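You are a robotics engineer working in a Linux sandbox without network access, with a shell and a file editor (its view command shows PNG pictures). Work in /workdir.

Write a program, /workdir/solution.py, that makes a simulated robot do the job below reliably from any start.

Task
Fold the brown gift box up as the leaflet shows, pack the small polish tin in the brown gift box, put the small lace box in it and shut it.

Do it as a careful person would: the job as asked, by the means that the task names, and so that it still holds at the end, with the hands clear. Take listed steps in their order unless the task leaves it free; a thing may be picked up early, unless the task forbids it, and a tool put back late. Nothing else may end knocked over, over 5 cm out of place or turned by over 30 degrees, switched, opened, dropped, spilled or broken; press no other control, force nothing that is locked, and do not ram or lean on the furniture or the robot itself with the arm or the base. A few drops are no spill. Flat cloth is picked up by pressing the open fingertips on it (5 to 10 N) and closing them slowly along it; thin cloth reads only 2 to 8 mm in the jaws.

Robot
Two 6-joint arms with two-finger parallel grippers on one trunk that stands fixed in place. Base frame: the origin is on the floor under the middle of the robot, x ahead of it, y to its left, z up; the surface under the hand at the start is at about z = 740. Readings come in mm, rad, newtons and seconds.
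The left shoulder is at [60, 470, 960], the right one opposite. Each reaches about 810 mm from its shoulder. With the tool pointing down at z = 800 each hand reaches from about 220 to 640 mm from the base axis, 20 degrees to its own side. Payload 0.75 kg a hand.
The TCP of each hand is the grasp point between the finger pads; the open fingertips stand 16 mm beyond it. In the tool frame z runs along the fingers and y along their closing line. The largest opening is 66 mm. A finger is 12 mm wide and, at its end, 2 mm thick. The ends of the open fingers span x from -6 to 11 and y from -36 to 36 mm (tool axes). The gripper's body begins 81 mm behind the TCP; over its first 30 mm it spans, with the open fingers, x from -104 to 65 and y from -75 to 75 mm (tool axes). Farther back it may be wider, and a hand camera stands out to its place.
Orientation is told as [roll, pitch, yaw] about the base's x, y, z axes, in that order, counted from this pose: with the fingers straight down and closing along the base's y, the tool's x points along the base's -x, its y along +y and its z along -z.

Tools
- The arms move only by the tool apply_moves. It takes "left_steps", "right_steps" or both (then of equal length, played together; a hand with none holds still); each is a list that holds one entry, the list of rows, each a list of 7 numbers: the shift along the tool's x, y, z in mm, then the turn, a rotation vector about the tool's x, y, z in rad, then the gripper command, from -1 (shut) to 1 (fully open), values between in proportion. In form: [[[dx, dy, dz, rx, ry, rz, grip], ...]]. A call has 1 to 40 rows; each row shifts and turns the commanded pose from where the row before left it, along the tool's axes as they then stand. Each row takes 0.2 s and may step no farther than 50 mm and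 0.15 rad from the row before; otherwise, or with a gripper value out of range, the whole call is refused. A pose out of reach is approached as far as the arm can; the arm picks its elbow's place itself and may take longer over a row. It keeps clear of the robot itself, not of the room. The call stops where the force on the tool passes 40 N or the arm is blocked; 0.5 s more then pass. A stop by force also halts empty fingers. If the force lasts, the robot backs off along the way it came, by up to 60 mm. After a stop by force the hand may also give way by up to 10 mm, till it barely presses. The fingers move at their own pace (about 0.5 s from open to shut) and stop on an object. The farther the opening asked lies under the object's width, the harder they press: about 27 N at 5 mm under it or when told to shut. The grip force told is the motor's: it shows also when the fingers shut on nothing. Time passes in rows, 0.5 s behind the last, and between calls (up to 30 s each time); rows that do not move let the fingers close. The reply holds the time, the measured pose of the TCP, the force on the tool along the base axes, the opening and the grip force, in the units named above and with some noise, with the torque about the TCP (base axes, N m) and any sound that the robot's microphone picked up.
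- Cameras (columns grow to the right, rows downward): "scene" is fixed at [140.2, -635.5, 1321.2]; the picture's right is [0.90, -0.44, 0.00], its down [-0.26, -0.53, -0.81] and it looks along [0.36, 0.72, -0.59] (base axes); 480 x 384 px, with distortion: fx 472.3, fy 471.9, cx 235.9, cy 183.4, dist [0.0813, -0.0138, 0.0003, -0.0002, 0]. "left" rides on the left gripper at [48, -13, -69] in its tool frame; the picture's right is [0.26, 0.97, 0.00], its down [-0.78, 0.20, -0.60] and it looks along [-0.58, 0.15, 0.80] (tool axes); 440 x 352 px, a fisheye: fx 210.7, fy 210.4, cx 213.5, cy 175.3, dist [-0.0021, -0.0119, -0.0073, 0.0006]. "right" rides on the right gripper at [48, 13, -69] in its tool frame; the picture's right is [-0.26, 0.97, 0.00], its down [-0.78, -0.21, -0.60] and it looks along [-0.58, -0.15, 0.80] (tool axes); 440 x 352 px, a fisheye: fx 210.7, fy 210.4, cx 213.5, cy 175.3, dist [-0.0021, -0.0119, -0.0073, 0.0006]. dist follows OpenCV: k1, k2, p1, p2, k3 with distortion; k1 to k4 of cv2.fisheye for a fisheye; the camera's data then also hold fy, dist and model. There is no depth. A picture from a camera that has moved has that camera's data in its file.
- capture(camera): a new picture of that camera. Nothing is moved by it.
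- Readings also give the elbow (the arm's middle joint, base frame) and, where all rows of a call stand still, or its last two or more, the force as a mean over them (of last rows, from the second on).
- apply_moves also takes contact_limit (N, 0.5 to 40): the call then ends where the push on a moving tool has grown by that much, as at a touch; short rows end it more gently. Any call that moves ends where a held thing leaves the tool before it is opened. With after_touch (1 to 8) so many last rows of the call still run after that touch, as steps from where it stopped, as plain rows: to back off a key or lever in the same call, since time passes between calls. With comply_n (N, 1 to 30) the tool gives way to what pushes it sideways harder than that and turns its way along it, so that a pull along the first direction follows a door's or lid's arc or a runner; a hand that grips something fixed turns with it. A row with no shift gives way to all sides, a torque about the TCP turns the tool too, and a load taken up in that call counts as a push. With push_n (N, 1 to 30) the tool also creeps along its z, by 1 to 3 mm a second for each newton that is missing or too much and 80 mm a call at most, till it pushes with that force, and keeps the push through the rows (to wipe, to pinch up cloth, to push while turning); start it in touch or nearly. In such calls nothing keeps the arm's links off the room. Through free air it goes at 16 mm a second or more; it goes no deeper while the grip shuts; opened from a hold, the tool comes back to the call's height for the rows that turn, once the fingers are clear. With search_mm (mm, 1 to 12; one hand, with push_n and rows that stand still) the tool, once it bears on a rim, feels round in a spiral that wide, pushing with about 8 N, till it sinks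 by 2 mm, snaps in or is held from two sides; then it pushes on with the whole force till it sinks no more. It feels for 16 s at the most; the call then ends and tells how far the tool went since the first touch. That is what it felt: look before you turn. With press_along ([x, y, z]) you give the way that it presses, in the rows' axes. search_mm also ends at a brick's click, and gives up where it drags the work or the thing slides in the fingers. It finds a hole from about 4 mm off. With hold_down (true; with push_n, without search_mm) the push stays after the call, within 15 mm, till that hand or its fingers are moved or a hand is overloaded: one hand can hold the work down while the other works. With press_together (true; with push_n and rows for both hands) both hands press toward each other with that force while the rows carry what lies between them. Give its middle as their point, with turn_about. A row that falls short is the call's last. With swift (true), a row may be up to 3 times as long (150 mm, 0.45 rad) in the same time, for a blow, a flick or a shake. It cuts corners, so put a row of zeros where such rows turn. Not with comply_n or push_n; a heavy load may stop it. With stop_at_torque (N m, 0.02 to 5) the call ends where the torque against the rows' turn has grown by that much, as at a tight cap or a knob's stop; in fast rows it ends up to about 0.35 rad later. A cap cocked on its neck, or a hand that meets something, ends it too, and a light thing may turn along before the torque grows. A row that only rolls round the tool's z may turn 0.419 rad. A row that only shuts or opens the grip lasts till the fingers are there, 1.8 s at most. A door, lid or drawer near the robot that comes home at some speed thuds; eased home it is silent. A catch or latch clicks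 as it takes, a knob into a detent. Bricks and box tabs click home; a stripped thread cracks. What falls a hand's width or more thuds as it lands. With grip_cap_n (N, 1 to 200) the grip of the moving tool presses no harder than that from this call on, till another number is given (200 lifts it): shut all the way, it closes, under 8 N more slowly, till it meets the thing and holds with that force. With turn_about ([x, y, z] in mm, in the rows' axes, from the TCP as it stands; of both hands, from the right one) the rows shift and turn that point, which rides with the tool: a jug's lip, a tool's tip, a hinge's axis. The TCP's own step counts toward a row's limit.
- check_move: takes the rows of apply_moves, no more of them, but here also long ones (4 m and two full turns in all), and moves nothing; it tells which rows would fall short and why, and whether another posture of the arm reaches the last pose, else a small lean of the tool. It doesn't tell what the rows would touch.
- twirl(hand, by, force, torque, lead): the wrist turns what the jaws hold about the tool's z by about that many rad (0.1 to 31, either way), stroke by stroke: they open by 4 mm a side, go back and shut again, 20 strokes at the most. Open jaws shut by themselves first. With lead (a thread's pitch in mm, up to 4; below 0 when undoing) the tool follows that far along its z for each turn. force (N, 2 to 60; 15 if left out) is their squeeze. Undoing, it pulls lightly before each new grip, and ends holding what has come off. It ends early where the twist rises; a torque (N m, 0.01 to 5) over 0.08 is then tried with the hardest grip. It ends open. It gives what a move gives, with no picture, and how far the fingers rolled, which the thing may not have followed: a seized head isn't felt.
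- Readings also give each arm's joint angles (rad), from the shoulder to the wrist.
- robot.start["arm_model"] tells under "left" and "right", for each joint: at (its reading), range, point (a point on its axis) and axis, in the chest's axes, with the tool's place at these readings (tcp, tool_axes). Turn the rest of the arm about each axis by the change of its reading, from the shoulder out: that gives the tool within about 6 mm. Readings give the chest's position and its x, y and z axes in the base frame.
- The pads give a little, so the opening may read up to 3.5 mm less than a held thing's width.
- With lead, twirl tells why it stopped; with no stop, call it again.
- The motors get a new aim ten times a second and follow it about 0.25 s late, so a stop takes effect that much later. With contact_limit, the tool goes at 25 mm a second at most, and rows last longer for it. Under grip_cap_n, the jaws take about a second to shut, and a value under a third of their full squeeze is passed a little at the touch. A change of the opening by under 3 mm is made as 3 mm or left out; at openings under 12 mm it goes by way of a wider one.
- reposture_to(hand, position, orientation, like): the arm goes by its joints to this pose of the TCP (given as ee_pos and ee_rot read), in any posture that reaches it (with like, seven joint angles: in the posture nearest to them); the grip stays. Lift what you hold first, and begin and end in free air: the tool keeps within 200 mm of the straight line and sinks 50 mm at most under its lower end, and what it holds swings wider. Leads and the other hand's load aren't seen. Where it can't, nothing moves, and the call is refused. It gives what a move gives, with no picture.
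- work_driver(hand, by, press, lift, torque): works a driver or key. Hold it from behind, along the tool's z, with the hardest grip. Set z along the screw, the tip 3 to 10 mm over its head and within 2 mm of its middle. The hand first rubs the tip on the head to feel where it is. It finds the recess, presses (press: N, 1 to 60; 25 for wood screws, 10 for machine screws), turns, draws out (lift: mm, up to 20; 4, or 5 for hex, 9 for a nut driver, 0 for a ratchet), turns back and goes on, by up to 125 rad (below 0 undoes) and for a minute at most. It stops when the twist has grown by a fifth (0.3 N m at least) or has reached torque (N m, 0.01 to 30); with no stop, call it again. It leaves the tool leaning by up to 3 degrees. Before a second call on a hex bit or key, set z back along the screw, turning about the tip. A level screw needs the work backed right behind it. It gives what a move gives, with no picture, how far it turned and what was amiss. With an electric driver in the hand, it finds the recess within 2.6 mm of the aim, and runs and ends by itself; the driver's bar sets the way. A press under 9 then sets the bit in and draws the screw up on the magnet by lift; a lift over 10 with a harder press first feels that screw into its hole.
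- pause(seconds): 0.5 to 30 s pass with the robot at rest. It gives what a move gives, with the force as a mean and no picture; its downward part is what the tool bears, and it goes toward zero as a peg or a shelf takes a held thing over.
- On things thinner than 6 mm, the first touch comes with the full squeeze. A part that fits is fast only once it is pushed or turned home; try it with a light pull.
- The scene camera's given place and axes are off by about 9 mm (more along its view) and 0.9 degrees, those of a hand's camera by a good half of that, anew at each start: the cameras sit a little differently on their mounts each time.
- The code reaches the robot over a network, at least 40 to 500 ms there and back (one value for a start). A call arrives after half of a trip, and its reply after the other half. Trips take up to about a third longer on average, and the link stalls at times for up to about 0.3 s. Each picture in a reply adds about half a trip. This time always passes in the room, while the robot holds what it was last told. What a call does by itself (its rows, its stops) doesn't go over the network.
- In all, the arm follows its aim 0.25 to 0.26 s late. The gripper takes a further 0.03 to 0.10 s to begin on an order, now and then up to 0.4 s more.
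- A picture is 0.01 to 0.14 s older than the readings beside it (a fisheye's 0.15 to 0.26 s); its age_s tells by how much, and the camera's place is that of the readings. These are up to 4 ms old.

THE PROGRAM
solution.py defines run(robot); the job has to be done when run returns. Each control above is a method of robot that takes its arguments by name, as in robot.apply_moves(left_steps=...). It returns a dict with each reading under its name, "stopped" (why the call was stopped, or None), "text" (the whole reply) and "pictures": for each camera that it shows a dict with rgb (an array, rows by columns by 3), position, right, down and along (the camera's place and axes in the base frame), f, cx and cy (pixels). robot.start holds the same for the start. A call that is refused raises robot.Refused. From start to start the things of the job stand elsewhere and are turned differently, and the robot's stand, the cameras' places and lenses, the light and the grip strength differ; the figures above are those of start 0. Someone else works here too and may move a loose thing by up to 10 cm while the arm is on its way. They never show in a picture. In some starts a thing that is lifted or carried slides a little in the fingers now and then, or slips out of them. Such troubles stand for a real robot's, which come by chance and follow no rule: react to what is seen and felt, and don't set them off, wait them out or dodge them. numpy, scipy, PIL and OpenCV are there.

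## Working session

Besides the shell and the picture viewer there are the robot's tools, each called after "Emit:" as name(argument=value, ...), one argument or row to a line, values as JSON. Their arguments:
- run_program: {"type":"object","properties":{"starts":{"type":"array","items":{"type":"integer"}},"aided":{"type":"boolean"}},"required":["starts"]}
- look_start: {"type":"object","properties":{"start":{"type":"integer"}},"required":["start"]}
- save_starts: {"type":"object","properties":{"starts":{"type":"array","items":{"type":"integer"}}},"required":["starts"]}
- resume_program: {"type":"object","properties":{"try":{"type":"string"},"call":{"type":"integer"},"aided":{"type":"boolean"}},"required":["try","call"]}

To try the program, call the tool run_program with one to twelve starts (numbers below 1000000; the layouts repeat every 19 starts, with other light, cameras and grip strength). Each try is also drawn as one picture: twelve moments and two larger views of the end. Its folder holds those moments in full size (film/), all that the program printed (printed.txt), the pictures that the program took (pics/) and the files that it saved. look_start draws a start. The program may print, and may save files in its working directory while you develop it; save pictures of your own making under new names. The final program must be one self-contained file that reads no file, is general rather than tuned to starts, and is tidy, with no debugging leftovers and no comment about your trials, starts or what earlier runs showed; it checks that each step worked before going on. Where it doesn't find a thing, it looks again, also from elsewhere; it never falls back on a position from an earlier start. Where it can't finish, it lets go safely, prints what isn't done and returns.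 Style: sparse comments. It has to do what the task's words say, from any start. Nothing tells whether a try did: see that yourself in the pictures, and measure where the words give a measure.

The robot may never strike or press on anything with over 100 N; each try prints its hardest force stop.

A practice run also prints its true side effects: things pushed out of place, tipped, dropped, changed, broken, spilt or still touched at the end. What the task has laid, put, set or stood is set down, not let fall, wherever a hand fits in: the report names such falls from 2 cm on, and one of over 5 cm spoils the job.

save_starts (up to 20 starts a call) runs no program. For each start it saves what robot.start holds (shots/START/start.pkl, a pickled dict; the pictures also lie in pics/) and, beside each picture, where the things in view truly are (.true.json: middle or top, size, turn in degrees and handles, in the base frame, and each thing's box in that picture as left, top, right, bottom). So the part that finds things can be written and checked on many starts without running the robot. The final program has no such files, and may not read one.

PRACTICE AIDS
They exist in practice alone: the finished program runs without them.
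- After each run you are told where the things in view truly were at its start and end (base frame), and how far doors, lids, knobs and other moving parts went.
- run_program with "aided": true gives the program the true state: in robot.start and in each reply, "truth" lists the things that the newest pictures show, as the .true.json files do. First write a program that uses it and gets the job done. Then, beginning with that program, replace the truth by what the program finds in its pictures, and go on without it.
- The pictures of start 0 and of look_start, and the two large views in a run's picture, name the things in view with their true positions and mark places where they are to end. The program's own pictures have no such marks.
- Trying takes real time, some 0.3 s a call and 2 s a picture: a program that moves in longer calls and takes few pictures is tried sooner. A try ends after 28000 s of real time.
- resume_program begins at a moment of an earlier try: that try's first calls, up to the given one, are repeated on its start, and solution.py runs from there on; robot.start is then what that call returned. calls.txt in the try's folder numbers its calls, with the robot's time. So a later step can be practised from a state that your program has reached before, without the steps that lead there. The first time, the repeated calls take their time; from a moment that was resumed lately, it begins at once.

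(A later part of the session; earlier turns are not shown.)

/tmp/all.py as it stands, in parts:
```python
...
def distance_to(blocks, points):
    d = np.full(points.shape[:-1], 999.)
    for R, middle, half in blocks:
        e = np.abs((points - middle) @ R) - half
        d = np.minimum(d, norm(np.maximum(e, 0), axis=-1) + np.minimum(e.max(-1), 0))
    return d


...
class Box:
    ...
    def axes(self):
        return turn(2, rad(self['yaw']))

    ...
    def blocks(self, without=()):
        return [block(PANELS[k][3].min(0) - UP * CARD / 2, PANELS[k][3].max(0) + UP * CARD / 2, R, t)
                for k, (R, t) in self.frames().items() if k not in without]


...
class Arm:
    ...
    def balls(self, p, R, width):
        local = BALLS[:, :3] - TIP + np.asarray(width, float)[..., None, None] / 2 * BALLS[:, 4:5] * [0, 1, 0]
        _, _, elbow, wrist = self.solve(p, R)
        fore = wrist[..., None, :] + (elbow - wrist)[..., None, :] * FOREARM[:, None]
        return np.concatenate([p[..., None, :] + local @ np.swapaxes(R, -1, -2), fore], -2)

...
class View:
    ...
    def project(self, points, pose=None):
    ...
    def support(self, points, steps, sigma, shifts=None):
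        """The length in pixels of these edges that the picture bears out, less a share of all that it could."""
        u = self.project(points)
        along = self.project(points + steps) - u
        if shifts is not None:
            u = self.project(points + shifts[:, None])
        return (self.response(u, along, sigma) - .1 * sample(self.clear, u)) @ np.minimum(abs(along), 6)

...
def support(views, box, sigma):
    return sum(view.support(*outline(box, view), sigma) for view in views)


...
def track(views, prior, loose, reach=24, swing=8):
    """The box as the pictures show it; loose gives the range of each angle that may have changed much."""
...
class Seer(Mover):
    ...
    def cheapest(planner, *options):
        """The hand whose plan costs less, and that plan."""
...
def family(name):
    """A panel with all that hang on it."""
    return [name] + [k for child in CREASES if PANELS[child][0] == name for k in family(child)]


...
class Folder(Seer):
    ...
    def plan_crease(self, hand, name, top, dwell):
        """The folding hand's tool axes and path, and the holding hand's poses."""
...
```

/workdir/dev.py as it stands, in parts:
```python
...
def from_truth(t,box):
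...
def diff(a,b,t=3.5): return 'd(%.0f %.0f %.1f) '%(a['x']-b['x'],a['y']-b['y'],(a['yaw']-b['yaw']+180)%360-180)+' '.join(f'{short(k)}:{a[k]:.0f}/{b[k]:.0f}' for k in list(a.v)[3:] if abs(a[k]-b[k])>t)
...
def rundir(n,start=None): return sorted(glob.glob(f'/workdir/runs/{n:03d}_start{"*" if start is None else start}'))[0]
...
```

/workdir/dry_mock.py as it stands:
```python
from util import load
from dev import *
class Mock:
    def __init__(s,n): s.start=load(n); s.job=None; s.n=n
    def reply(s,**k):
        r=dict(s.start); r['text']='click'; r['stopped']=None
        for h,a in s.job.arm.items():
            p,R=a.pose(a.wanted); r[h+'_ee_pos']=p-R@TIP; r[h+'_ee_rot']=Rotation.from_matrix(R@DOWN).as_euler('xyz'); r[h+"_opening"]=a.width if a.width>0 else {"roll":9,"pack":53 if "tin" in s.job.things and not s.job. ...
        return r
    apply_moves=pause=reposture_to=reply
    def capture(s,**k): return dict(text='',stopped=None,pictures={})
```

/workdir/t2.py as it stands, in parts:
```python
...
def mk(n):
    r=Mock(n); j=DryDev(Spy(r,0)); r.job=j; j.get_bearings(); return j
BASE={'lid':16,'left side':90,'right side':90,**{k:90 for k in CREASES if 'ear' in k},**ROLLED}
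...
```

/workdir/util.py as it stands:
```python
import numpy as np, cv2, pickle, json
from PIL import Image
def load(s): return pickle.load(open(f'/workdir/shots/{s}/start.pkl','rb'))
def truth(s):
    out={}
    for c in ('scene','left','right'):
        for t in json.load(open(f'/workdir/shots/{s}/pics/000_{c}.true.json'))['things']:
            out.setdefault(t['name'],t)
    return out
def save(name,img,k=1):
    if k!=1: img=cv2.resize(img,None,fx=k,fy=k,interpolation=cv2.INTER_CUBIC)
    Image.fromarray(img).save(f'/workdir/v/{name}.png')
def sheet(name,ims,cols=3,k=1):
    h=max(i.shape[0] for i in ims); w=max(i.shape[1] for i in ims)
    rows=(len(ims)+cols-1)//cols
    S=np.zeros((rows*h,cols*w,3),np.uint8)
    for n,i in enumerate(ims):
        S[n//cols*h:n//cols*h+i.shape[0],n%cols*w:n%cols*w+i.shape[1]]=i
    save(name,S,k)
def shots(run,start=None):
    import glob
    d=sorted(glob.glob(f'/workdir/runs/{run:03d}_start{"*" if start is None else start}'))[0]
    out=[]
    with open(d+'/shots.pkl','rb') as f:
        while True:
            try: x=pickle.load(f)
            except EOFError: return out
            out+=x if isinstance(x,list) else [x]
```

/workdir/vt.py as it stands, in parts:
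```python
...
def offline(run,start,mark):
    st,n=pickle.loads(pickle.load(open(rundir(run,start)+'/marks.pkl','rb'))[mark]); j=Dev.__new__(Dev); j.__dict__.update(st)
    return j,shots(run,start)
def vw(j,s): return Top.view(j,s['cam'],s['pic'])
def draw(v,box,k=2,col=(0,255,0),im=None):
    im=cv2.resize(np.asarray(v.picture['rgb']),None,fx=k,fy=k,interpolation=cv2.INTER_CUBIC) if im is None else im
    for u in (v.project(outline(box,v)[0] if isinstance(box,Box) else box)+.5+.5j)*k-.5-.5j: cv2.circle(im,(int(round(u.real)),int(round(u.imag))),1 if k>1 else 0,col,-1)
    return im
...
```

```bash
cd /workdir && for s in 22 23 26 19 21; do echo "--- $s"; awk '/== folding the right lid wing/{p=1} /== folding the lid flap/{p=0} p' runs/062_start$s/log.txt | cut -c1-190 | head -14; done
```

```text
--- 22
== folding the right lid wing call 239 t=0 cpu=75
239 shift left [400.  90. 195.] 0.0 Le[-1 -3  2] Re[ 3  2 -3] | 
248 fit 2 () 0.84 2465 803.0 | #42 d(-2 -3 -0.1) wt:95/86 iw:85/93 rfe:93/90 | x=400 y=95 yaw=195
248 folding the right lid wing right 2.5 Le[ 0 -3  3] | 
255 held Le[-1 -4  3] | x=402 y=97 rock=3 lid=12 rfe=93 rlw=12 lfe=86
261 top Le[-5 -9  0] Re[4 0 1] | x=391 y=100 yaw=201 rock=11 rlw=121 Fr=32@261
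269 fit 2 () 0.82 2642 779.0 | #44 d(-1 -2 -0.1) wt:95/86 iw:85/93 rfe:94/90 | rock=-0 lid=15 rfe=90 rlw=87 lfe=90
269 folding the right lid wing left 2.6 Le[-2 -2  4] | 
278 held Le[ 1 -1  5] | x=398 y=108 yaw=205 rock=12 lid=13 lfe=86
282 top | rlw=130
290 fit 2 () 0.80 2556 735.0 | #46 d(-1 -3 -0.2) wt:95/86 iw:85/93 rfe:94/90 lfe:86/90 | rock=-0 rlw=87 lfe=90
290 shift left [400.  90. 195.] 0.0 Le[ 3 -1  4] Re[ 1  3 -2] | 
299 fit 2 () 0.83 2566 800.0 | #48 d(-2 -3 -0.1) wt:95/85 iw:85/94 rfe:94/90 | x=404 y=93 yaw=195
299 folding the right lid wing left 2.3 Le[ 2 -1  4] Re[ 2  2 -2] | 
--- 23
== folding the right lid wing call 244 t=0 cpu=85
244 shift left [400.  90. 195.] 0.0 Re[ 0 -1  3] | 
253 fit 2 () 0.79 2534 727.0 | #45 d(1 -2 0.1) wt:100/88 iw:82/91 lf:10/7 | x=398 y=91
253 folding the right lid wing right 2.6 | 
261 held Le[ 1 -4  1] | lid=13 rfe=93 rlw=10 lfe=93 llw=0
267 top Le[-6 -9 -2] Re[4 1 0] | x=388 y=97 yaw=202 rock=12 rlw=116 Fr=34@267
275 fit 2 () 0.77 2712 644.0 | #47 d(1 -2 0.1) wt:100/88 iw:82/91 | rock=-0 lid=16 rfe=90 rlw=73 lfe=90 lbe=90
281 fit 4 () 0.76 5569 1369.0 | #49 d(1 -2 0.0) wt:99/88 iw:82/91 | 
281 folding the right lid wing right 2.6 | 
287 held Le[ 2 -5 -3] | x=393 y=104 rock=12 lid=13 rlw=81 lfe=93 lbe=92
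291 top Le[ 2 -6 -3] | rlw=144
299 fit 2 () 0.78 2713 683.0 | #51 d(1 -2 0.3) wt:99/88 iw:82/91 lfe:93/90 | rock=-0 lid=16 rlw=90 lfe=90 lbe=89
--- 26
== folding the right lid wing call 251 t=0 cpu=79
251 shift left [400.  90. 195.] 0.0 Re[-1  0  4] | 
260 fit 2 () 0.83 2497 786.0 | #44 d(3 -0 -0.1) wt:94/88 iw:85/91 rfe:94/90 lfe:95/90 | x=395 y=94 yaw=195
260 folding the right lid wing right 2.4 | 
268 held | rock=3 lid=12 rfe=94 rlw=12 lfe=95
274 top Le[-2 -8 -2] | x=383 y=99 yaw=201 rock=11 rlw=147
282 fit 2 () 0.81 2703 795.0 | #46 d(4 -0 0.0) wt:94/88 iw:86/91 rfe:94/90 lfe:95/90 | rock=-0 lid=16 rfe=90 rlw=93 lfe=90
--- 19
== folding the right lid wing call 252 t=0 cpu=95
252 shift left [400.  90. 195.] 0.1 Le[ 6  1 -4] | 
261 fit 2 () 0.82 2542 807.0 | #49 d(1 1 -0.0) wt:101/89 iw:80/90 lfe:96/90 | x=399 y=91 yaw=195
261 folding the right lid wing right 2.5 | 
268 held Le[ 6 -2 -1] Re[-1 -4 -2] | y=96 rock=12 lid=13 rlw=20 lfe=96
274 top Le[ 6 -2 -1] Re[-2 -3  1] | rlw=157
282 fit 2 () 0.82 2677 785.0 | #51 d(1 1 -0.2) wt:100/89 iw:80/90 lfe:96/90 | rock=-0 rlw=97 lfe=90
--- 21
== folding the right lid wing call 246 t=0 cpu=95
246 shift left [400.  90. 195.] 0.0 | 
255 fit 2 () 0.80 2613 800.0 | #49 d(2 4 0.3) wt:95/89 iw:84/90 lfe:98/90 | x=398 y=87 rfe=94
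255 folding the right lid wing right 2.5 | 
263 held Le[ 1 -3 -2] | y=92 rock=9 lid=11 rlw=22 lfe=98
269 top Le[ 1 -5 -2] | rlw=155
277 fit 2 () 0.81 2699 791.0 | #51 d(1 4 0.4) wt:95/89 iw:84/90 lfe:98/90 | rock=-0 lid=15 rlw=96 lfe=90
```

```bash
cd /workdir && for s in 20 30 32 19 21; do echo "--- $s"; awk '/== folding the left lid wing/{p=1} /== raising the back/{p=0} p' runs/062_start$s/log.txt | cut -c1-190 | head -16; done
```

```text
--- 20
== folding the left lid wing call 319 t=0 cpu=95
319 shift left [415.  60. 145.] 0.0 Le[-2 -2 -2] | 
328 fit 2 () 0.81 3144 812.0 | #55 d(5 -2 -0.4) wt:94/88 iw:86/92 | x=411 y=61 yaw=146 lfe=92
328 folding the left lid wing right 1.7 Le[ 1 -4 -3] | 
336 held Le[-2 -5  2] | x=404 y=67 yaw=149 z=6 rock=17 roll=6 lid=14 llw=11
342 top Le[ 1 -5  0] | x=409 y=64 yaw=145 z=1 rock=11 roll=-0 llw=162
351 fit 2 () 0.80 2025 542.0 | #57 d(6 -2 -0.2) wt:94/88 iw:85/92 | rock=-0 lid=16 lfe=90 llw=77
357 fit 4 () 0.80 5503 1448.0 | #59 d(6 -1 -0.1) wt:94/88 iw:85/92 llw:78/102 | lfe=92 llw=102
357 folding the left lid wing right 1.6 Le[ 1 -3 -4] Re[ 1  1 -4] | 
365 held Le[-1 -5  0] | rock=13 lid=14 rfe=92 lfe=90
369 top Le[ 0 -5  0] | llw=161
377 fit 2 () 0.80 3101 729.0 | #61 d(7 -1 0.0) wt:94/88 iw:85/92 llw:85/102 | rock=-0 lid=17 rfe=90 lfe=92 llw=102
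377 folding the left lid wing right 1.4 Le[ 0 -2 -4] | 
385 held Re[-5  0  0] | yaw=140 rock=13 lid=14 rfe=92 lfe=90
389 top | llw=131
397 fit 2 () 0.77 2985 644.0 | #63 d(7 -0 -0.2) wt:93/88 iw:85/92 | rock=-0 lid=16 rfe=90 lfe=93 llw=102
--- 30
== folding the left lid wing call 290 t=0 cpu=89
290 shift left [415.  60. 145.] 0.0 | 
299 fit 2 () 0.79 3060 777.0 | #51 d(-2 1 0.3) wt:95/88 iw:84/91 | x=412 y=57 yaw=144 lfe=95
299 folding the left lid wing right 1.7 | 
305 held Le[ 6 -2 -2] | x=409 y=62 rock=11 lid=12 llw=17
311 top Le[ 7 -1 -2] | llw=152
319 fit 2 () 0.77 3317 768.0 | #53 d(-1 1 0.6) wt:95/88 iw:83/91 llw:86/96 | rock=-0 lid=16 llw=96
319 folding the left lid wing right 1.6 | 
326 held Le[ 4 -1 -2] | x=407 y=64 yaw=141 rock=12 lid=13 lfe=90
330 top Le[ 5 -1 -2] Re[-3  1  3] | llw=118
338 fit 2 () 0.77 3305 756.0 | #55 d(-2 1 0.4) wt:95/88 iw:84/91 llw:85/96 | rock=-0 lid=16 lfe=95 llw=96
338 folding the left lid wing right 1.4 | 
344 held Le[ 3 -2 -2] Re[-1  0  4] | x=403 y=68 yaw=139 rock=12 lid=13 lfe=90
348 top Le[ 4 -2 -2] | llw=148
356 fit 2 () 0.78 3296 794.0 | #57 d(-1 1 0.4) wt:95/88 iw:83/91 llw:81/96 | x=401 rock=-0 lid=16 lfe=95 llw=96
362 fit 4 () 0.77 7096 1691.0 | #59 d(-1 2 0.5) wt:96/88 iw:83/91 llw:81/96 | 
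--- 32
== folding the left lid wing call 367 t=0 cpu=138
367 shift left [415.  60. 145.] 0.0 Le[-2 -3  2] Re[ 2 -2  8] | 
376 fit 2 () 0.73 3184 679.0 | #71 d(-1 -4 -0.3) wt:102/92 iw:81/88 lf:60/56 rfe:94/90 | x=414 y=69 yaw=143 lfe=93
376 folding the left lid wing right 1.7 Le[-1 -4  4] Re[-1 -1  7] | 
384 held Le[ 5 -3 -1] Re[ 0 -2  6] | x=406 y=77 rock=12 lid=13 rfe=94 lfe=90 llw=22
390 top Le[ 6 -3 -1] Re[-7  0  2] | llw=121
398 fit 2 () 0.73 3351 697.0 | #73 d(-0 -3 -0.4) wt:103/92 iw:82/88 rfe:95/90 | x=404 rock=-0 lid=16 rfe=90 lfe=94 llw=77
404 fit 4 () 0.77 7194 1664.0 | #75 d(-0 -3 -0.3) wt:101/92 iw:80/88 rfe:95/90 | 
404 folding the left lid wing right 1.6 Le[2 4 3] Re[1 2 5] | 
411 held Le[ 4 -4 -1] Re[ 0 -2  7] | x=400 y=84 yaw=142 rock=12 lid=13 rfe=95 lfe=90
415 top Le[ 5 -5 -1] Re[-4  1 -1] | llw=108
423 fit 2 () 0.76 3383 799.0 | #77 d(-0 -3 -0.3) wt:101/92 iw:80/88 rfe:95/90 | rock=-0 lid=16 rfe=90 lfe=95 llw=77
429 fit 4 () 0.78 7268 1791.0 | #79 d(-0 -2 -0.2) wt:101/92 iw:80/88 rfe:95/90 | 
429 shift left [415.  60. 145.] 0.0 Le[4 4 3] Re[0 1 7] | 
438 fit 2 () 0.79 3391 797.0 | #81 d(-1 -2 -0.2) wt:102/92 iw:80/88 rfe:95/90 | x=411 y=69 yaw=148
438 folding the left lid wing right 1.6 Le[4 5 3] Re[0 0 7] | 
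--- 19
== folding the left lid wing call 301 t=0 cpu=102
301 shift left [415.  60. 145.] 0.0 | 
310 fit 2 () 0.78 3123 762.0 | #55 d(1 1 -0.0) wt:100/89 iw:80/90 | x=412 y=60 yaw=145 lfe=95
310 folding the left lid wing right 1.6 | 
316 held Le[ 5  3 -1] | y=62 rock=11 lid=12 rfe=92 llw=22
322 top Le[ 5  3 -1] | llw=162
330 fit 2 () 0.76 3350 789.0 | #57 d(1 0 -0.1) wt:100/89 iw:80/90 llw:94/100 | rock=-0 lid=15 rfe=90 llw=100
--- 21
== folding the left lid wing call 297 t=0 cpu=102
297 shift left [415.  60. 145.] 0.0 | 
306 fit 2 () 0.81 3200 835.0 | #55 d(3 5 0.4) wt:93/89 iw:83/90 | x=410 y=54 yaw=145 lfe=98
306 folding the left lid wing right 1.6 Re[-1  3 -2] | 
313 held Le[ 5 -3 -2] | x=408 y=58 rock=11 lid=13 llw=21
319 top Le[ 6 -3 -2] | llw=163
327 fit 2 () 0.78 3234 744.0 | #57 d(3 5 0.3) wt:93/89 iw:83/90 lfe:98/90 | rock=-0 lid=15 lfe=90 llw=102
```

```bash
cd /workdir && cat t2.py dry.py ed.py vt.py | head -80; cat summ.py | head -30
```

```text
import os; os.environ['DRY']='1'
from util import load
import dev; from dev import *
from dry_mock import Mock
dev.LOG=open('/dev/null','w')
def mk(n):
    r=Mock(n); j=DryDev(Spy(r,0)); r.job=j; j.get_bearings(); return j
BASE={'lid':16,'left side':90,'right side':90,**{k:90 for k in CREASES if 'ear' in k},**ROLLED}
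if __name__=='__main__':
    j=mk(0)
    for name,place,top,extra in (('right lid wing',FOR_FLAP,160,{}),('lid flap',FOR_FLAP,130,{'right lid wing':95}),('left lid wing',FOR_LID,160,{'right lid wing':95,'lid flap':56})):
        for d in ((0,0,0),(-8,5,4),(5,-10,-6)):
            j.box=Box(*np.add(place,d)).but({**BASE,**extra})
            h,p=j.cheapest(lambda h:j.plan_crease(h,name,top,0))
            print(name,h,round(p['cost'],1),((p['hold'][0]-j.box.at([0,0,0]))@j.box.axes()).round(),'tilt',deg(np.arccos(-p['hold'][1][2,2])).round())
"""kinematic dry run of solution.py: python3 dry.py [start]"""
import sys,os,runpy,time
os.environ['DRY']='1'
from util import load
import dev; from dev import *
from dry_mock import Mock
os.makedirs('/tmp/dry',exist_ok=True); os.chdir('/tmp/dry'); t=time.time()
runpy.run_path('/workdir/solution.py')['run'](Mock(int(sys.argv[1]) if len(sys.argv)>1 else 0)); print('dry ok',round(time.time()-t,1),'s')
"""edit helpers"""
class F:
    def __init__(s,n): s.n='/workdir/src/'+n.removesuffix('.py')+'.py' if '/' not in n else n; s.s=open(s.n).read()
    def rep(s,a,b,new):
        i=s.s.index(a); j=s.s.index(b,i) if b else len(s.s); s.s=s.s[:i]+new+s.s[j:]; return s
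    def sub(s,a,b):
        assert s.s.count(a)==1,(a,s.s.count(a)); s.s=s.s.replace(a,b); return s
    def save(s): open(s.n,'w').write(s.s)
"""vision test helpers on recorded shots"""
import os; os.environ['DRY']='1'
import dev; from dev import *
from util import load,save,sheet,shots,truth
dev.LOG=sys.stdout
def offline(run,start,mark):
    st,n=pickle.loads(pickle.load(open(rundir(run,start)+'/marks.pkl','rb'))[mark]); j=Dev.__new__(Dev); j.__dict__.update(st)
    return j,shots(run,start)
def vw(j,s): return Top.view(j,s['cam'],s['pic'])
def draw(v,box,k=2,col=(0,255,0),im=None):
    im=cv2.resize(np.asarray(v.picture['rgb']),None,fx=k,fy=k,interpolation=cv2.INTER_CUBIC) if im is None else im
    for u in (v.project(outline(box,v)[0] if isinstance(box,Box) else box)+.5+.5j)*k-.5-.5j: cv2.circle(im,(int(round(u.real)),int(round(u.imag))),1 if k>1 else 0,col,-1)
    return im
def label(im,t): im=im.copy(); cv2.putText(im,str(t),(3,18),0,.6,(0,255,0),2); return im
import sys,glob,re
for d in sorted(glob.glob(f'runs/{int(sys.argv[1]):03d}_*'),key=lambda d:int(d.split('start')[1])):
    L=open(d+'/log.txt').read().split('\n'); out=[]; cur=''; n={}
    for l in L:
        if l.startswith('=='): cur=re.sub('folding the |raising the ','',l[3:l.index(' call')])
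        if re.match(r'\d+ (folding|raising|rolling|shutting|pressing|tin|lace)',l): n[cur]=n.get(cur,0)+1
        if 'TROUBLE' in l: out.append(cur+': '+l.split('TROUBLE ')[1][:48])
    err=[l for l in L if re.match(r'\w+(\.\w+)?(Error|Trouble|Blocked|Refused)?: ',l)]
    print(d.split('_')[1],'RETRY',{k:v for k,v in n.items() if v>1},'shifts',sum(' shift ' in l for l in L),[f'{o} x{out.count(o)}' for o in dict.fromkeys(out)],err[-1:] or 'end')
```

```bash
cd /workdir && cat > t4.py <<'E'
from t2 import *
j=mk(0)
for name,place,top,extra in (('right lid wing',FOR_FLAP,160,{}),('left lid wing',FOR_LID,160,{'right lid wing':95,'lid flap':56})):
    for d in ((0,0,0),(-8,5,4),(5,-10,-6)):
        j.box=Box(*np.add(place,d)).but({**BASE,**extra}); A=j.box.axes(); o=j.box.at([0,0,0])
        h,p=j.cheapest(lambda h:j.plan_crease(h,name,top,0))
        print(name,h,round(p['cost'],1),'hold',((p['hold'][0]-o)@A).round(),'z',(p['hold'][1][:,2]@A).round(2),'| tool z',(p['R'][:,2]@A).round(2),'y',(p['R'][:,1]@A).round(2),'tip',((p['way'][3]-o)@A).round())
for (q,w,t) in p['arc']: 
    f=p['R'][:,1]*np.sign(p['R'][:,1]@A[:,0]*-1)
    print(round(t),((q+f*w/2-o)@A).round(1),round(w))
E
python3 t4.py
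```

```text
right lid wing right 2.5 hold [ 15. 159.   4.] z [ 0.   0.4 -0.9] | tool z [-0.7 -0.  -0.7] y [ 0.7  0.  -0.7] tip [ 79. 189.  24.]
right lid wing right 2.4 hold [ 15. 159.   4.] z [ 0.1  0.4 -0.9] | tool z [-0.7  0.1 -0.7] y [ 0.7  0.  -0.7] tip [ 79. 204.  29.]
right lid wing left 2.6 hold [ 15. 189.   6.] z [ 0.4 -0.4 -0.8] | tool z [-0.6  0.4 -0.7] y [-0.7 -0.   0.7] tip [ 79. 189.  26.]
left lid wing right 1.7 hold [-15. 159.   5.] z [-0.4  0.2 -0.9] | tool z [ 0.7  0.  -0.7] y [-0.7  0.  -0.7] tip [-79. 189.  24.]
left lid wing right 1.8 hold [-15. 159.   5.] z [-0.4  0.1 -0.9] | tool z [ 0.7  0.  -0.7] y [-0.7  0.  -0.7] tip [-79. 189.  24.]
left lid wing right 1.7 hold [-15. 159.   5.] z [-0.4  0.1 -0.9] | tool z [ 0.7  0.  -0.7] y [-0.7  0.  -0.7] tip [-79. 189.  24.]
25 [-103.8  189.     3.1] 66
34 [-100.9  189.     8.6] 66
43 [-97.6 189.   13.9] 66
52 [-96.3 189.   17.2] 66
61 [-94.3 189.   20.4] 66
70 [-91.6 189.   23.4] 66
79 [-88.3 189.   25.9] 60
88 [-84.4 189.   27.9] 53
97 [-80.1 189.   29.3] 47
106 [-75.6 189.   29.1] 41
115 [-71.4 189.   27.7] 34
124 [-67.4 189.   25.7] 28
133 [-63.8 189.   23.1] 24
142 [-60.6 189.   20. ] 24
151 [-57.9 189.   16.4] 24
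160 [-55.9 189.   12.4] 24
```

```bash
cd /workdir && cat > t4.py <<'E'
from vt import *
for s in (22,23,26,19,21,24,25,34):
    j,S=offline(62,s,'folding the right lid wing')
    M=pickle.load(open(rundir(62,s)+'/marks.pkl','rb')); n=pickle.loads(M['folding the right lid wing'])[1]
    sh=[x for x in S if x['n']>n][:2]
    j.box=from_truth(sh[0]['truth']+sh[1]['truth'],Box(*FOR_FLAP).but({**{k:j.box[k] for k in CREASES}})); A=j.box.axes(); o=j.box.at([0,0,0])
    name='right lid wing'
    h,p=j.cheapest(lambda h:j.plan_crease(h,name,160,0)); P,R=p['hold']; B=j.arm[OTHER[h]].balls(P,R,0.)
    out=[]
    for rock in (0,6,12):
        d=distance_to(j.box.but({'rock':rock,'lid':rock}).blocks(family('lid')+['back wall']),B)-RADII; out.append((round(d.min()),int(d.argmin())))
    print(s,h,'hold',((P-o)@A).round(),'z',(R[:,2]@A).round(2),'x',(R[:,0]@A).round(2),out, 'lid',round(j.box['lid']), deg(j.arm['left'].offset).round(1))
E
python3 t4.py
```

```text
22 right hold [ 15. 137.   5.] z [ 0.2  0.4 -0.9] x [0.4 0.8 0.4] [(15, 26), (17, 7), (13, 7)] lid 16 [-1.1 -0.1 -0.2  3.6  1.   1.5]
23 right hold [ 15. 137.   5.] z [ 0.2  0.4 -0.9] x [0.4 0.8 0.4] [(14, 26), (15, 26), (13, 7)] lid 17 [-0.4  0.1 -0.3  1.7  0.1  0.9]
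26 right hold [ 15. 137.   3.] z [ 0.   0.3 -1. ] x [ 1.  -0.1 -0. ] [(26, 22), (22, 22), (18, 8)] lid 17 [-0.7  0.1 -0.3  2.6 -0.8 -4.4]
19 right hold [ 15. 137.   5.] z [ 0.2  0.4 -0.9] x [0.4 0.8 0.4] [(14, 26), (15, 26), (13, 7)] lid 16 [ 0.7 -0.   0.3 -2.1 -1.2  3.2]
21 right hold [ 15. 137.   5.] z [ 0.2  0.4 -0.9] x [0.4 0.8 0.4] [(13, 26), (14, 26), (13, 7)] lid 16 [-0.5  0.2  0.1 -0.1  0.2 -0.7]
24 right hold [ 15. 137.   5.] z [ 0.2  0.4 -0.9] x [0.4 0.8 0.4] [(16, 26), (17, 7), (12, 7)] lid 17 [-0.6  0.1  0.2  0.   0.9 -1.6]
25 right hold [ 15. 137.   5.] z [ 0.2  0.4 -0.9] x [0.4 0.8 0.4] [(15, 26), (16, 26), (13, 7)] lid 16 [ 0.9  0.1  0.3 -2.1  0.3 -0.3]
34 right hold [ 15. 137.   3.] z [ 0.   0.3 -1. ] x [ 1.  -0.1 -0. ] [(26, 22), (22, 22), (18, 8)] lid 17 [-1.6 -0.3 -0.   6.  -1.   2. ]
```

```bash
cd /workdir && cut -c1-130 runs/062_start32/log.txt | grep -v ' fit \|^==' | sed -n '1,200p' | awk 'NR<=14 || /TROUBLE|persist|Re\[.* [5-9]\]/' | head -50
```

```text
40 calibrated 16 (array([ 0.1,  0.1,  0.1,  0.9, -0.6,  5. ]), array([-1.4, -0.7,  4.5])) (array([ 0.5, -0. ,  0.3, -0.8,  0.5,  2
40 locate lace box [499.4 317.2 740. ] [0.7, 0.82, 0.86] Le[-2  3 -3] | #15 true [501. 317. 749.] yaw -102.0
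40 locate tin [494.4 526.2 740. ] [0.0, 0.0, 0.59] Le[-2  3 -3] | 
42 locate tin [463.4 470.2 740. ] [0.19, 0.3, 0.53] | #16 true [333. 327. 749.] yaw -91.0
44 locate tin [464.4 471.2 740. ] [0.31, 0.53, 0.61] | #17 true [333. 327. 749.] yaw -91.0
46 locate tin [465.4 455.2 740. ] [0.32, 0.33, 0.76] Re[0 0 4] | #18 true [333. 327. 749.] yaw -91.0
48 locate tin [465.4 455.2 740. ] [0.32, 0.33, 0.76] Le[-1 -2  4] Re[ 0 -1  5] | #19 true [333. 327. 749.] yaw -91.0
50 locate tin [431.4 537.2 740. ] [0.53, 0.53, 0.6] Re[ 0 -1  5] | #20 true [333. 327. 749.] yaw -91.0
52 locate tin [431.4 537.2 740. ] [0.53, 0.53, 0.6] Re[ 1 -1  6] | #21 true [333. 327. 749.] yaw -91.0
54 locate tin [431.4 537.2 740. ] [0.53, 0.53, 0.6] Re[ 0 -1  6] | #22 true [333. 327. 749.] yaw -91.0
56 locate tin [431.4 537.2 740. ] [0.53, 0.53, 0.6] Re[1 0 7] | #23 true [333. 327. 749.] yaw -91.0
58 locate tin [431.4 537.2 740. ] [0.53, 0.53, 0.6] Re[1 0 7] | #24 true [333. 327. 749.] yaw -91.0
60 locate tin [431.4 537.2 740. ] [0.53, 0.53, 0.6] | #25 true [333. 327. 749.] yaw -91.0
62 locate tin [431.4 537.2 740. ] [0.53, 0.53, 0.6] | #26 true [333. 327. 749.] yaw -91.0
139 folding the left side right 1.9 Re[1 0 5] | 
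159 top Le[ 7  2 -2] Re[-5  8  5] | x=427 ls=144 lfe=-19 lbe=-19
347 folding the lid flap right 1.7 Le[-3  0  4] Re[ 1 -1  7] | 
367 shift left [415.  60. 145.] 0.0 Le[-2 -3  2] Re[ 2 -2  8] | 
376 folding the left lid wing right 1.7 Le[-1 -4  4] Re[-1 -1  7] | 
384 held Le[ 5 -3 -1] Re[ 0 -2  6] | x=406 y=77 rock=12 lid=13 rfe=94 lfe=90 llw=22
404 folding the left lid wing right 1.6 Le[2 4 3] Re[1 2 5] | 
411 held Le[ 4 -4 -1] Re[ 0 -2  7] | x=400 y=84 yaw=142 rock=12 lid=13 rfe=95 lfe=90
429 shift left [415.  60. 145.] 0.0 Le[4 4 3] Re[0 1 7] | 
438 folding the left lid wing right 1.6 Le[4 5 3] Re[0 0 7] | 
446 held Le[ 4 -5 -1] Re[-1 -2  7] | x=406 y=76 yaw=145 rock=13 lid=14 rfe=95 lfe=90
458 raising the back wall right 2.7 Le[ 6  4 -1] Re[1 1 9] | 
533 half Re[ 0 -1  7] | y=84 bw=90 lid=50 rlw=98 lfe=90
539 tucked Re[-4 -6  6] | x=412 bw=88 lid=56 lf=125 rlw=95
540 down Le[-2  4  4] Re[-2 -2  6] | x=409 bw=85 lid=65 lf=123 rlw=98
541 down Le[-1  5  2] Re[-2 -1  6] | lid=72 lf=121 rbe=90
558 end Le[0 4 0] Re[-1 -1  7] | 
```

```bash
cd /workdir && cat util.py | head -30; cat > t4.py <<'E'
from vt import *
j,S=offline(62,30,'folding the left lid wing')
ims=[]
for k in (52,53):
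    s=S[k]; v=vw(j,s); T=from_truth(S[52]['truth']+S[53]['truth'],Box(0,0,0).but(s['prior'])); V=[vw(j,S[52]),vw(j,S[53])]
    B=track(V,Box(0,0,0).but(s['prior']),{'left lid wing':(0,130)}); print(diff(B,T))
    u=v.project(B.on('left lid wing',[-100,180,0])); x,y=int(u.real*4),int(u.imag*4)
    for b,c in ((None,0),(B.but({'left lid wing':96}),(0,255,0))):
        im=cv2.resize(np.asarray(v.picture['rgb']),None,fx=4,fy=4,interpolation=cv2.INTER_CUBIC)
        if b: im=draw(v,b,4,c,im)
        im=cv2.copyMakeBorder(im,200,200,200,200,0); ims.append(im[y+20:y+380,x+20:x+380])
for a in range(72,112,4): print(a,[round(float(support([v],B.but({'left lid wing':a}),1))) for v in V],end='; ')
save(np.hstack(ims))
E
python3 t4.py
```

```text
import numpy as np, cv2, pickle, json
from PIL import Image
def load(s): return pickle.load(open(f'/workdir/shots/{s}/start.pkl','rb'))
def truth(s):
    out={}
    for c in ('scene','left','right'):
        for t in json.load(open(f'/workdir/shots/{s}/pics/000_{c}.true.json'))['things']:
            out.setdefault(t['name'],t)
    return out
def save(name,img,k=1):
    if k!=1: img=cv2.resize(img,None,fx=k,fy=k,interpolation=cv2.INTER_CUBIC)
    Image.fromarray(img).save(f'/workdir/v/{name}.png')
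def sheet(name,ims,cols=3,k=1):
    h=max(i.shape[0] for i in ims); w=max(i.shape[1] for i in ims)
    rows=(len(ims)+cols-1)//cols
    S=np.zeros((rows*h,cols*w,3),np.uint8)
    for n,i in enumerate(ims):
        S[n//cols*h:n//cols*h+i.shape[0],n%cols*w:n%cols*w+i.shape[1]]=i
    save(name,S,k)
def shots(run,start=None):
    import glob
    d=sorted(glob.glob(f'/workdir/runs/{run:03d}_start{"*" if start is None else start}'))[0]
    out=[]
    with open(d+'/shots.pkl','rb') as f:
        while True:
            try: x=pickle.load(f)
            except EOFError: return out
            out+=x if isinstance(x,list) else [x]
d(-2 2 0.3) wt:95/88 iw:83/91
d(-2 2 0.3) wt:95/88 iw:83/91
72 [388, 321]; 76 [388, 308]; 80 [388, 299]; 84 [391, 328]; 88 [393, 351]; 92 [396, 326]; 96 [397, 360]; 100 [396, 367]; 104 [391, 342]; 108 [387, 337]; Traceback (most recent call last):
  File "/workdir/t4.py", line 13, in <module>
    save(np.hstack(ims))
    ~~~~^^^^^^^^^^^^^^^^
TypeError: save() missing 1 required positional argument: 'img'
```

```bash
cd /workdir && sed -n '/^438 folding the left lid/,$p' runs/062_start32/log.txt | cut -c1-150 | grep -v 'spot\|gripped\|set down' | head -30
```

```text
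438 folding the left lid wing right 1.6 Le[4 5 3] Re[0 0 7] | 
446 held Le[ 4 -5 -1] Re[-1 -2  7] | x=406 y=76 yaw=145 rock=13 lid=14 rfe=95 lfe=90
450 top Le[ 5 -6 -1] | llw=141
458 fit 2 () 0.75 3253 744.0 | #83 d(-0 -2 -0.4) wt:102/92 iw:79/88 rfe:96/90 llw:94/90 | y=74 rock=-0 lid=16 rfe=90 lfe=95 llw=90
== raising the back wall call 458 t=0 cpu=157
458 raising the back wall right 2.7 Le[ 6  4 -1] Re[1 1 9] | 
474 top Le[ 5  3 -1] Re[ 2 -7 16] | bw=91 lid=21 rbe=111 rlw=97 ls=90 lfe=90 lbe=111
481 fit 2 () 0.79 2289 609.0 | #85 d(-0 -2 -0.4) wt:100/92 iw:77/88 rfe:96/90 llw:94/90 | y=79 bw=48 rbe=93 rlw=95 lfe=95 lbe=91
== tin call 481 t=0 cpu=161
481 tin left 1.9 Re[-1 -1  4] | 
491 fit 2 () 0.72 1805 502.0 | #88 d(-1 -1 -0.1) wt:100/92 iw:78/88 lid:19/22 rfe:96/90 lfe:96/90 llw:94/90 | rlw=97 lfe=90
503 fit 2 () 0.80 2282 572.0 | #91 d(-1 -1 -0.4) wt:100/92 iw:77/88 lid:19/22 rfe:96/90 llw:94/90 | rlw=95 lfe=96
== lace box call 503 t=0 cpu=162
503 lace box left 1.5 Le[-3  1  4] Re[-2  2  3] | 
513 fit 2 () 0.77 2452 572.0 | #94 d(-0 -2 -0.2) wt:101/92 iw:78/88 lid:18/22 rfe:95/90 lfe:95/90 | llw=94
525 fit 2 () 0.81 2271 585.0 | #97 d(-0 -1 -0.4) wt:100/92 iw:77/88 lid:19/22 rfe:96/90 llw:93/90 | lfe=96
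== shutting the box call 525 t=0 cpu=163
525 shutting the box right 2.6 | 
533 half Re[ 0 -1  7] | y=84 bw=90 lid=50 rlw=98 lfe=90
539 tucked Re[-4 -6  6] | x=412 bw=88 lid=56 lf=125 rlw=95
540 down Le[-2  4  4] Re[-2 -2  6] | x=409 bw=85 lid=65 lf=123 rlw=98
541 down Le[-1  5  2] Re[-2 -1  6] | lid=72 lf=121 rbe=90
542 down Le[1 3 2] | x=407 y=79 lid=81 lf=93
543 out | 
545 front | lid=93 lf=87
551 fit 2 () 0.92 2004 532.0 | #99 d(-1 -4 -0.5) fw:93/89 wt:100/92 iw:77/88 lf:58/87 rs:94/90 rfe:96/90 llw:93/89 | rlw=94 lfe=96
557 fit 4 () 0.89 4063 1132.0 | #101 d(-1 -4 -0.4) fw:93/89 wt:99/92 iw:77/88 rs:94/90 rfe:96/90 llw:93/89 | 
== pressing the lid home call 557 t=1720 cpu=176
== end call 557 t=1720 cpu=176
558 end Le[0 4 0] Re[-1 -1  7] | 
```

```bash
cd /workdir && for s in 20 26 32 34 37 19 21; do echo "--- $s"; awk '/== raising the lid/{p=1} /== folding the left side/{p=0} p' runs/062_start$s/log.txt | cut -c1-150 | grep -v '^=='| head -12; done
```

```text
--- 20
44 raising the lid right 1.2 | 
54 top Le[ 1 -4  0] Re[ 3 -6 -4] | y=-12
60 fit 2 () 0.95 1585 770.0 | #20 d(5 -2 -0.5)  | 
66 fit 4 () 0.94 3224 1518.0 | #22 d(5 -2 -0.5)  | 
66 raising the lid right 1.2 | 
76 top Re[ 3 -5 -5] | x=437 y=-11 lid=56 lf=4
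82 fit 2 () 0.93 1653 811.0 | #24 d(5 -2 -0.4)  | lid=20 lf=1
--- 26
37 raising the lid right 1.2 | 
47 top Le[ 2 -5 -2] Re[ 4 -7 -5] | x=435 y=43 lid=3
53 fit 2 () 0.94 1547 712.0 | #17 d(4 -1 -0.1)  | 
53 raising the lid right 1.1 | 
63 top Le[ 2 -5 -2] | y=45 lid=52 lf=4
69 fit 2 () 0.94 1580 727.0 | #19 d(4 -1 -0.1)  | lid=18 lf=1
--- 32
70 raising the lid right 1.0 | 
80 top Le[ 4 -3 -1] Re[ 6 -4 -6] | x=484 y=30
86 fit 2 () 0.94 1642 709.0 | #32 d(-2 -3 -0.1)  | ls=2
92 fit 4 () 0.94 3323 1400.0 | #34 d(-2 -3 -0.1) ls:-1/2 | 
92 raising the lid right 1.0 Re[ 2  2 -2] | 
102 top Le[ 3 -4 -1] Re[ 6 -6 -5] | x=481 y=33 ls=0
108 fit 2 () 0.94 1678 738.0 | #36 d(-2 -3 -0.4)  | 
114 fit 4 () 0.93 3440 1463.0 | #38 d(-2 -3 -0.3)  | 
114 raising the lid right 1.0 Re[ 5  4 -2] | 
123 top Le[ 4 -5 -1] Re[ 3 -2 -4] | x=479 y=37 lid=53 lf=3
129 fit 2 () 0.94 1705 745.0 | #40 d(-1 -3 -0.3)  | lid=19 lf=1
--- 34
73 raising the lid right 0.8 Le[0 0 8] | 
83 top Le[ 2 -3 -2] Re[ 3 -1 -5] | y=47
89 fit 2 () 0.94 1506 690.0 | #35 d(2 -5 -0.1)  | 
95 fit 4 () 0.94 3227 1428.0 | #37 d(2 -5 -0.1)  | 
95 raising the lid right 0.8 | 
105 top Le[ 3 -4 -2] Re[ 4 -1 -5] | y=50
111 fit 2 () 0.94 1515 685.0 | #39 d(2 -5 -0.4)  | 
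117 fit 4 () 0.93 3243 1423.0 | #41 d(2 -5 -0.3)  | 
117 raising the lid right 0.8 | 
127 top Le[ 3 -4 -2] Re[ 3  0 -5] | y=52 lid=52 lf=3
133 fit 2 () 0.95 1525 682.0 | #43 d(2 -5 -0.4)  | lid=18 lf=1
--- 37
80 raising the lid right 1.0 | 
90 top Le[ 2 -3 -2] Re[ 6 -8 -4] | x=470 y=60
96 fit 2 () 0.94 1643 646.0 | #38 d(9 -7 -0.1)  | 
102 fit 4 () 0.94 3375 1326.0 | #40 d(9 -7 -0.1)  | 
102 raising the lid right 1.0 | 
112 top Le[ 3 -3 -2] Re[ 4 -7  0] | x=468 y=62
118 fit 2 () 0.94 1665 658.0 | #42 d(8 -7 -0.3)  | 
124 fit 4 () 0.94 3334 1320.0 | #44 d(8 -7 -0.3)  | 
124 raising the lid right 1.0 | 
134 top Le[ 0 -4 -2] Re[ 3 -5 -3] | x=467 y=64 lid=55
140 fit 2 () 0.93 1691 656.0 | #46 d(9 -7 -0.2) lid:15/20 | lid=20 lf=1
--- 19
51 raising the lid right 0.7 Re[0 1 4] | 
60 top Le[ 2 -3 -1] | y=32 lid=52 lf=4
66 fit 2 () 0.92 1554 762.0 | #24 d(1 1 -0.1)  | lid=18 lf=1
--- 21
50 raising the lid right 0.8 Re[1 0 8] | 
59 top Le[ 4 -4 -2] | y=45 lid=52 lf=4
65 fit 2 () 0.95 1500 789.0 | #24 d(2 4 0.0)  | lid=18 lf=1
```

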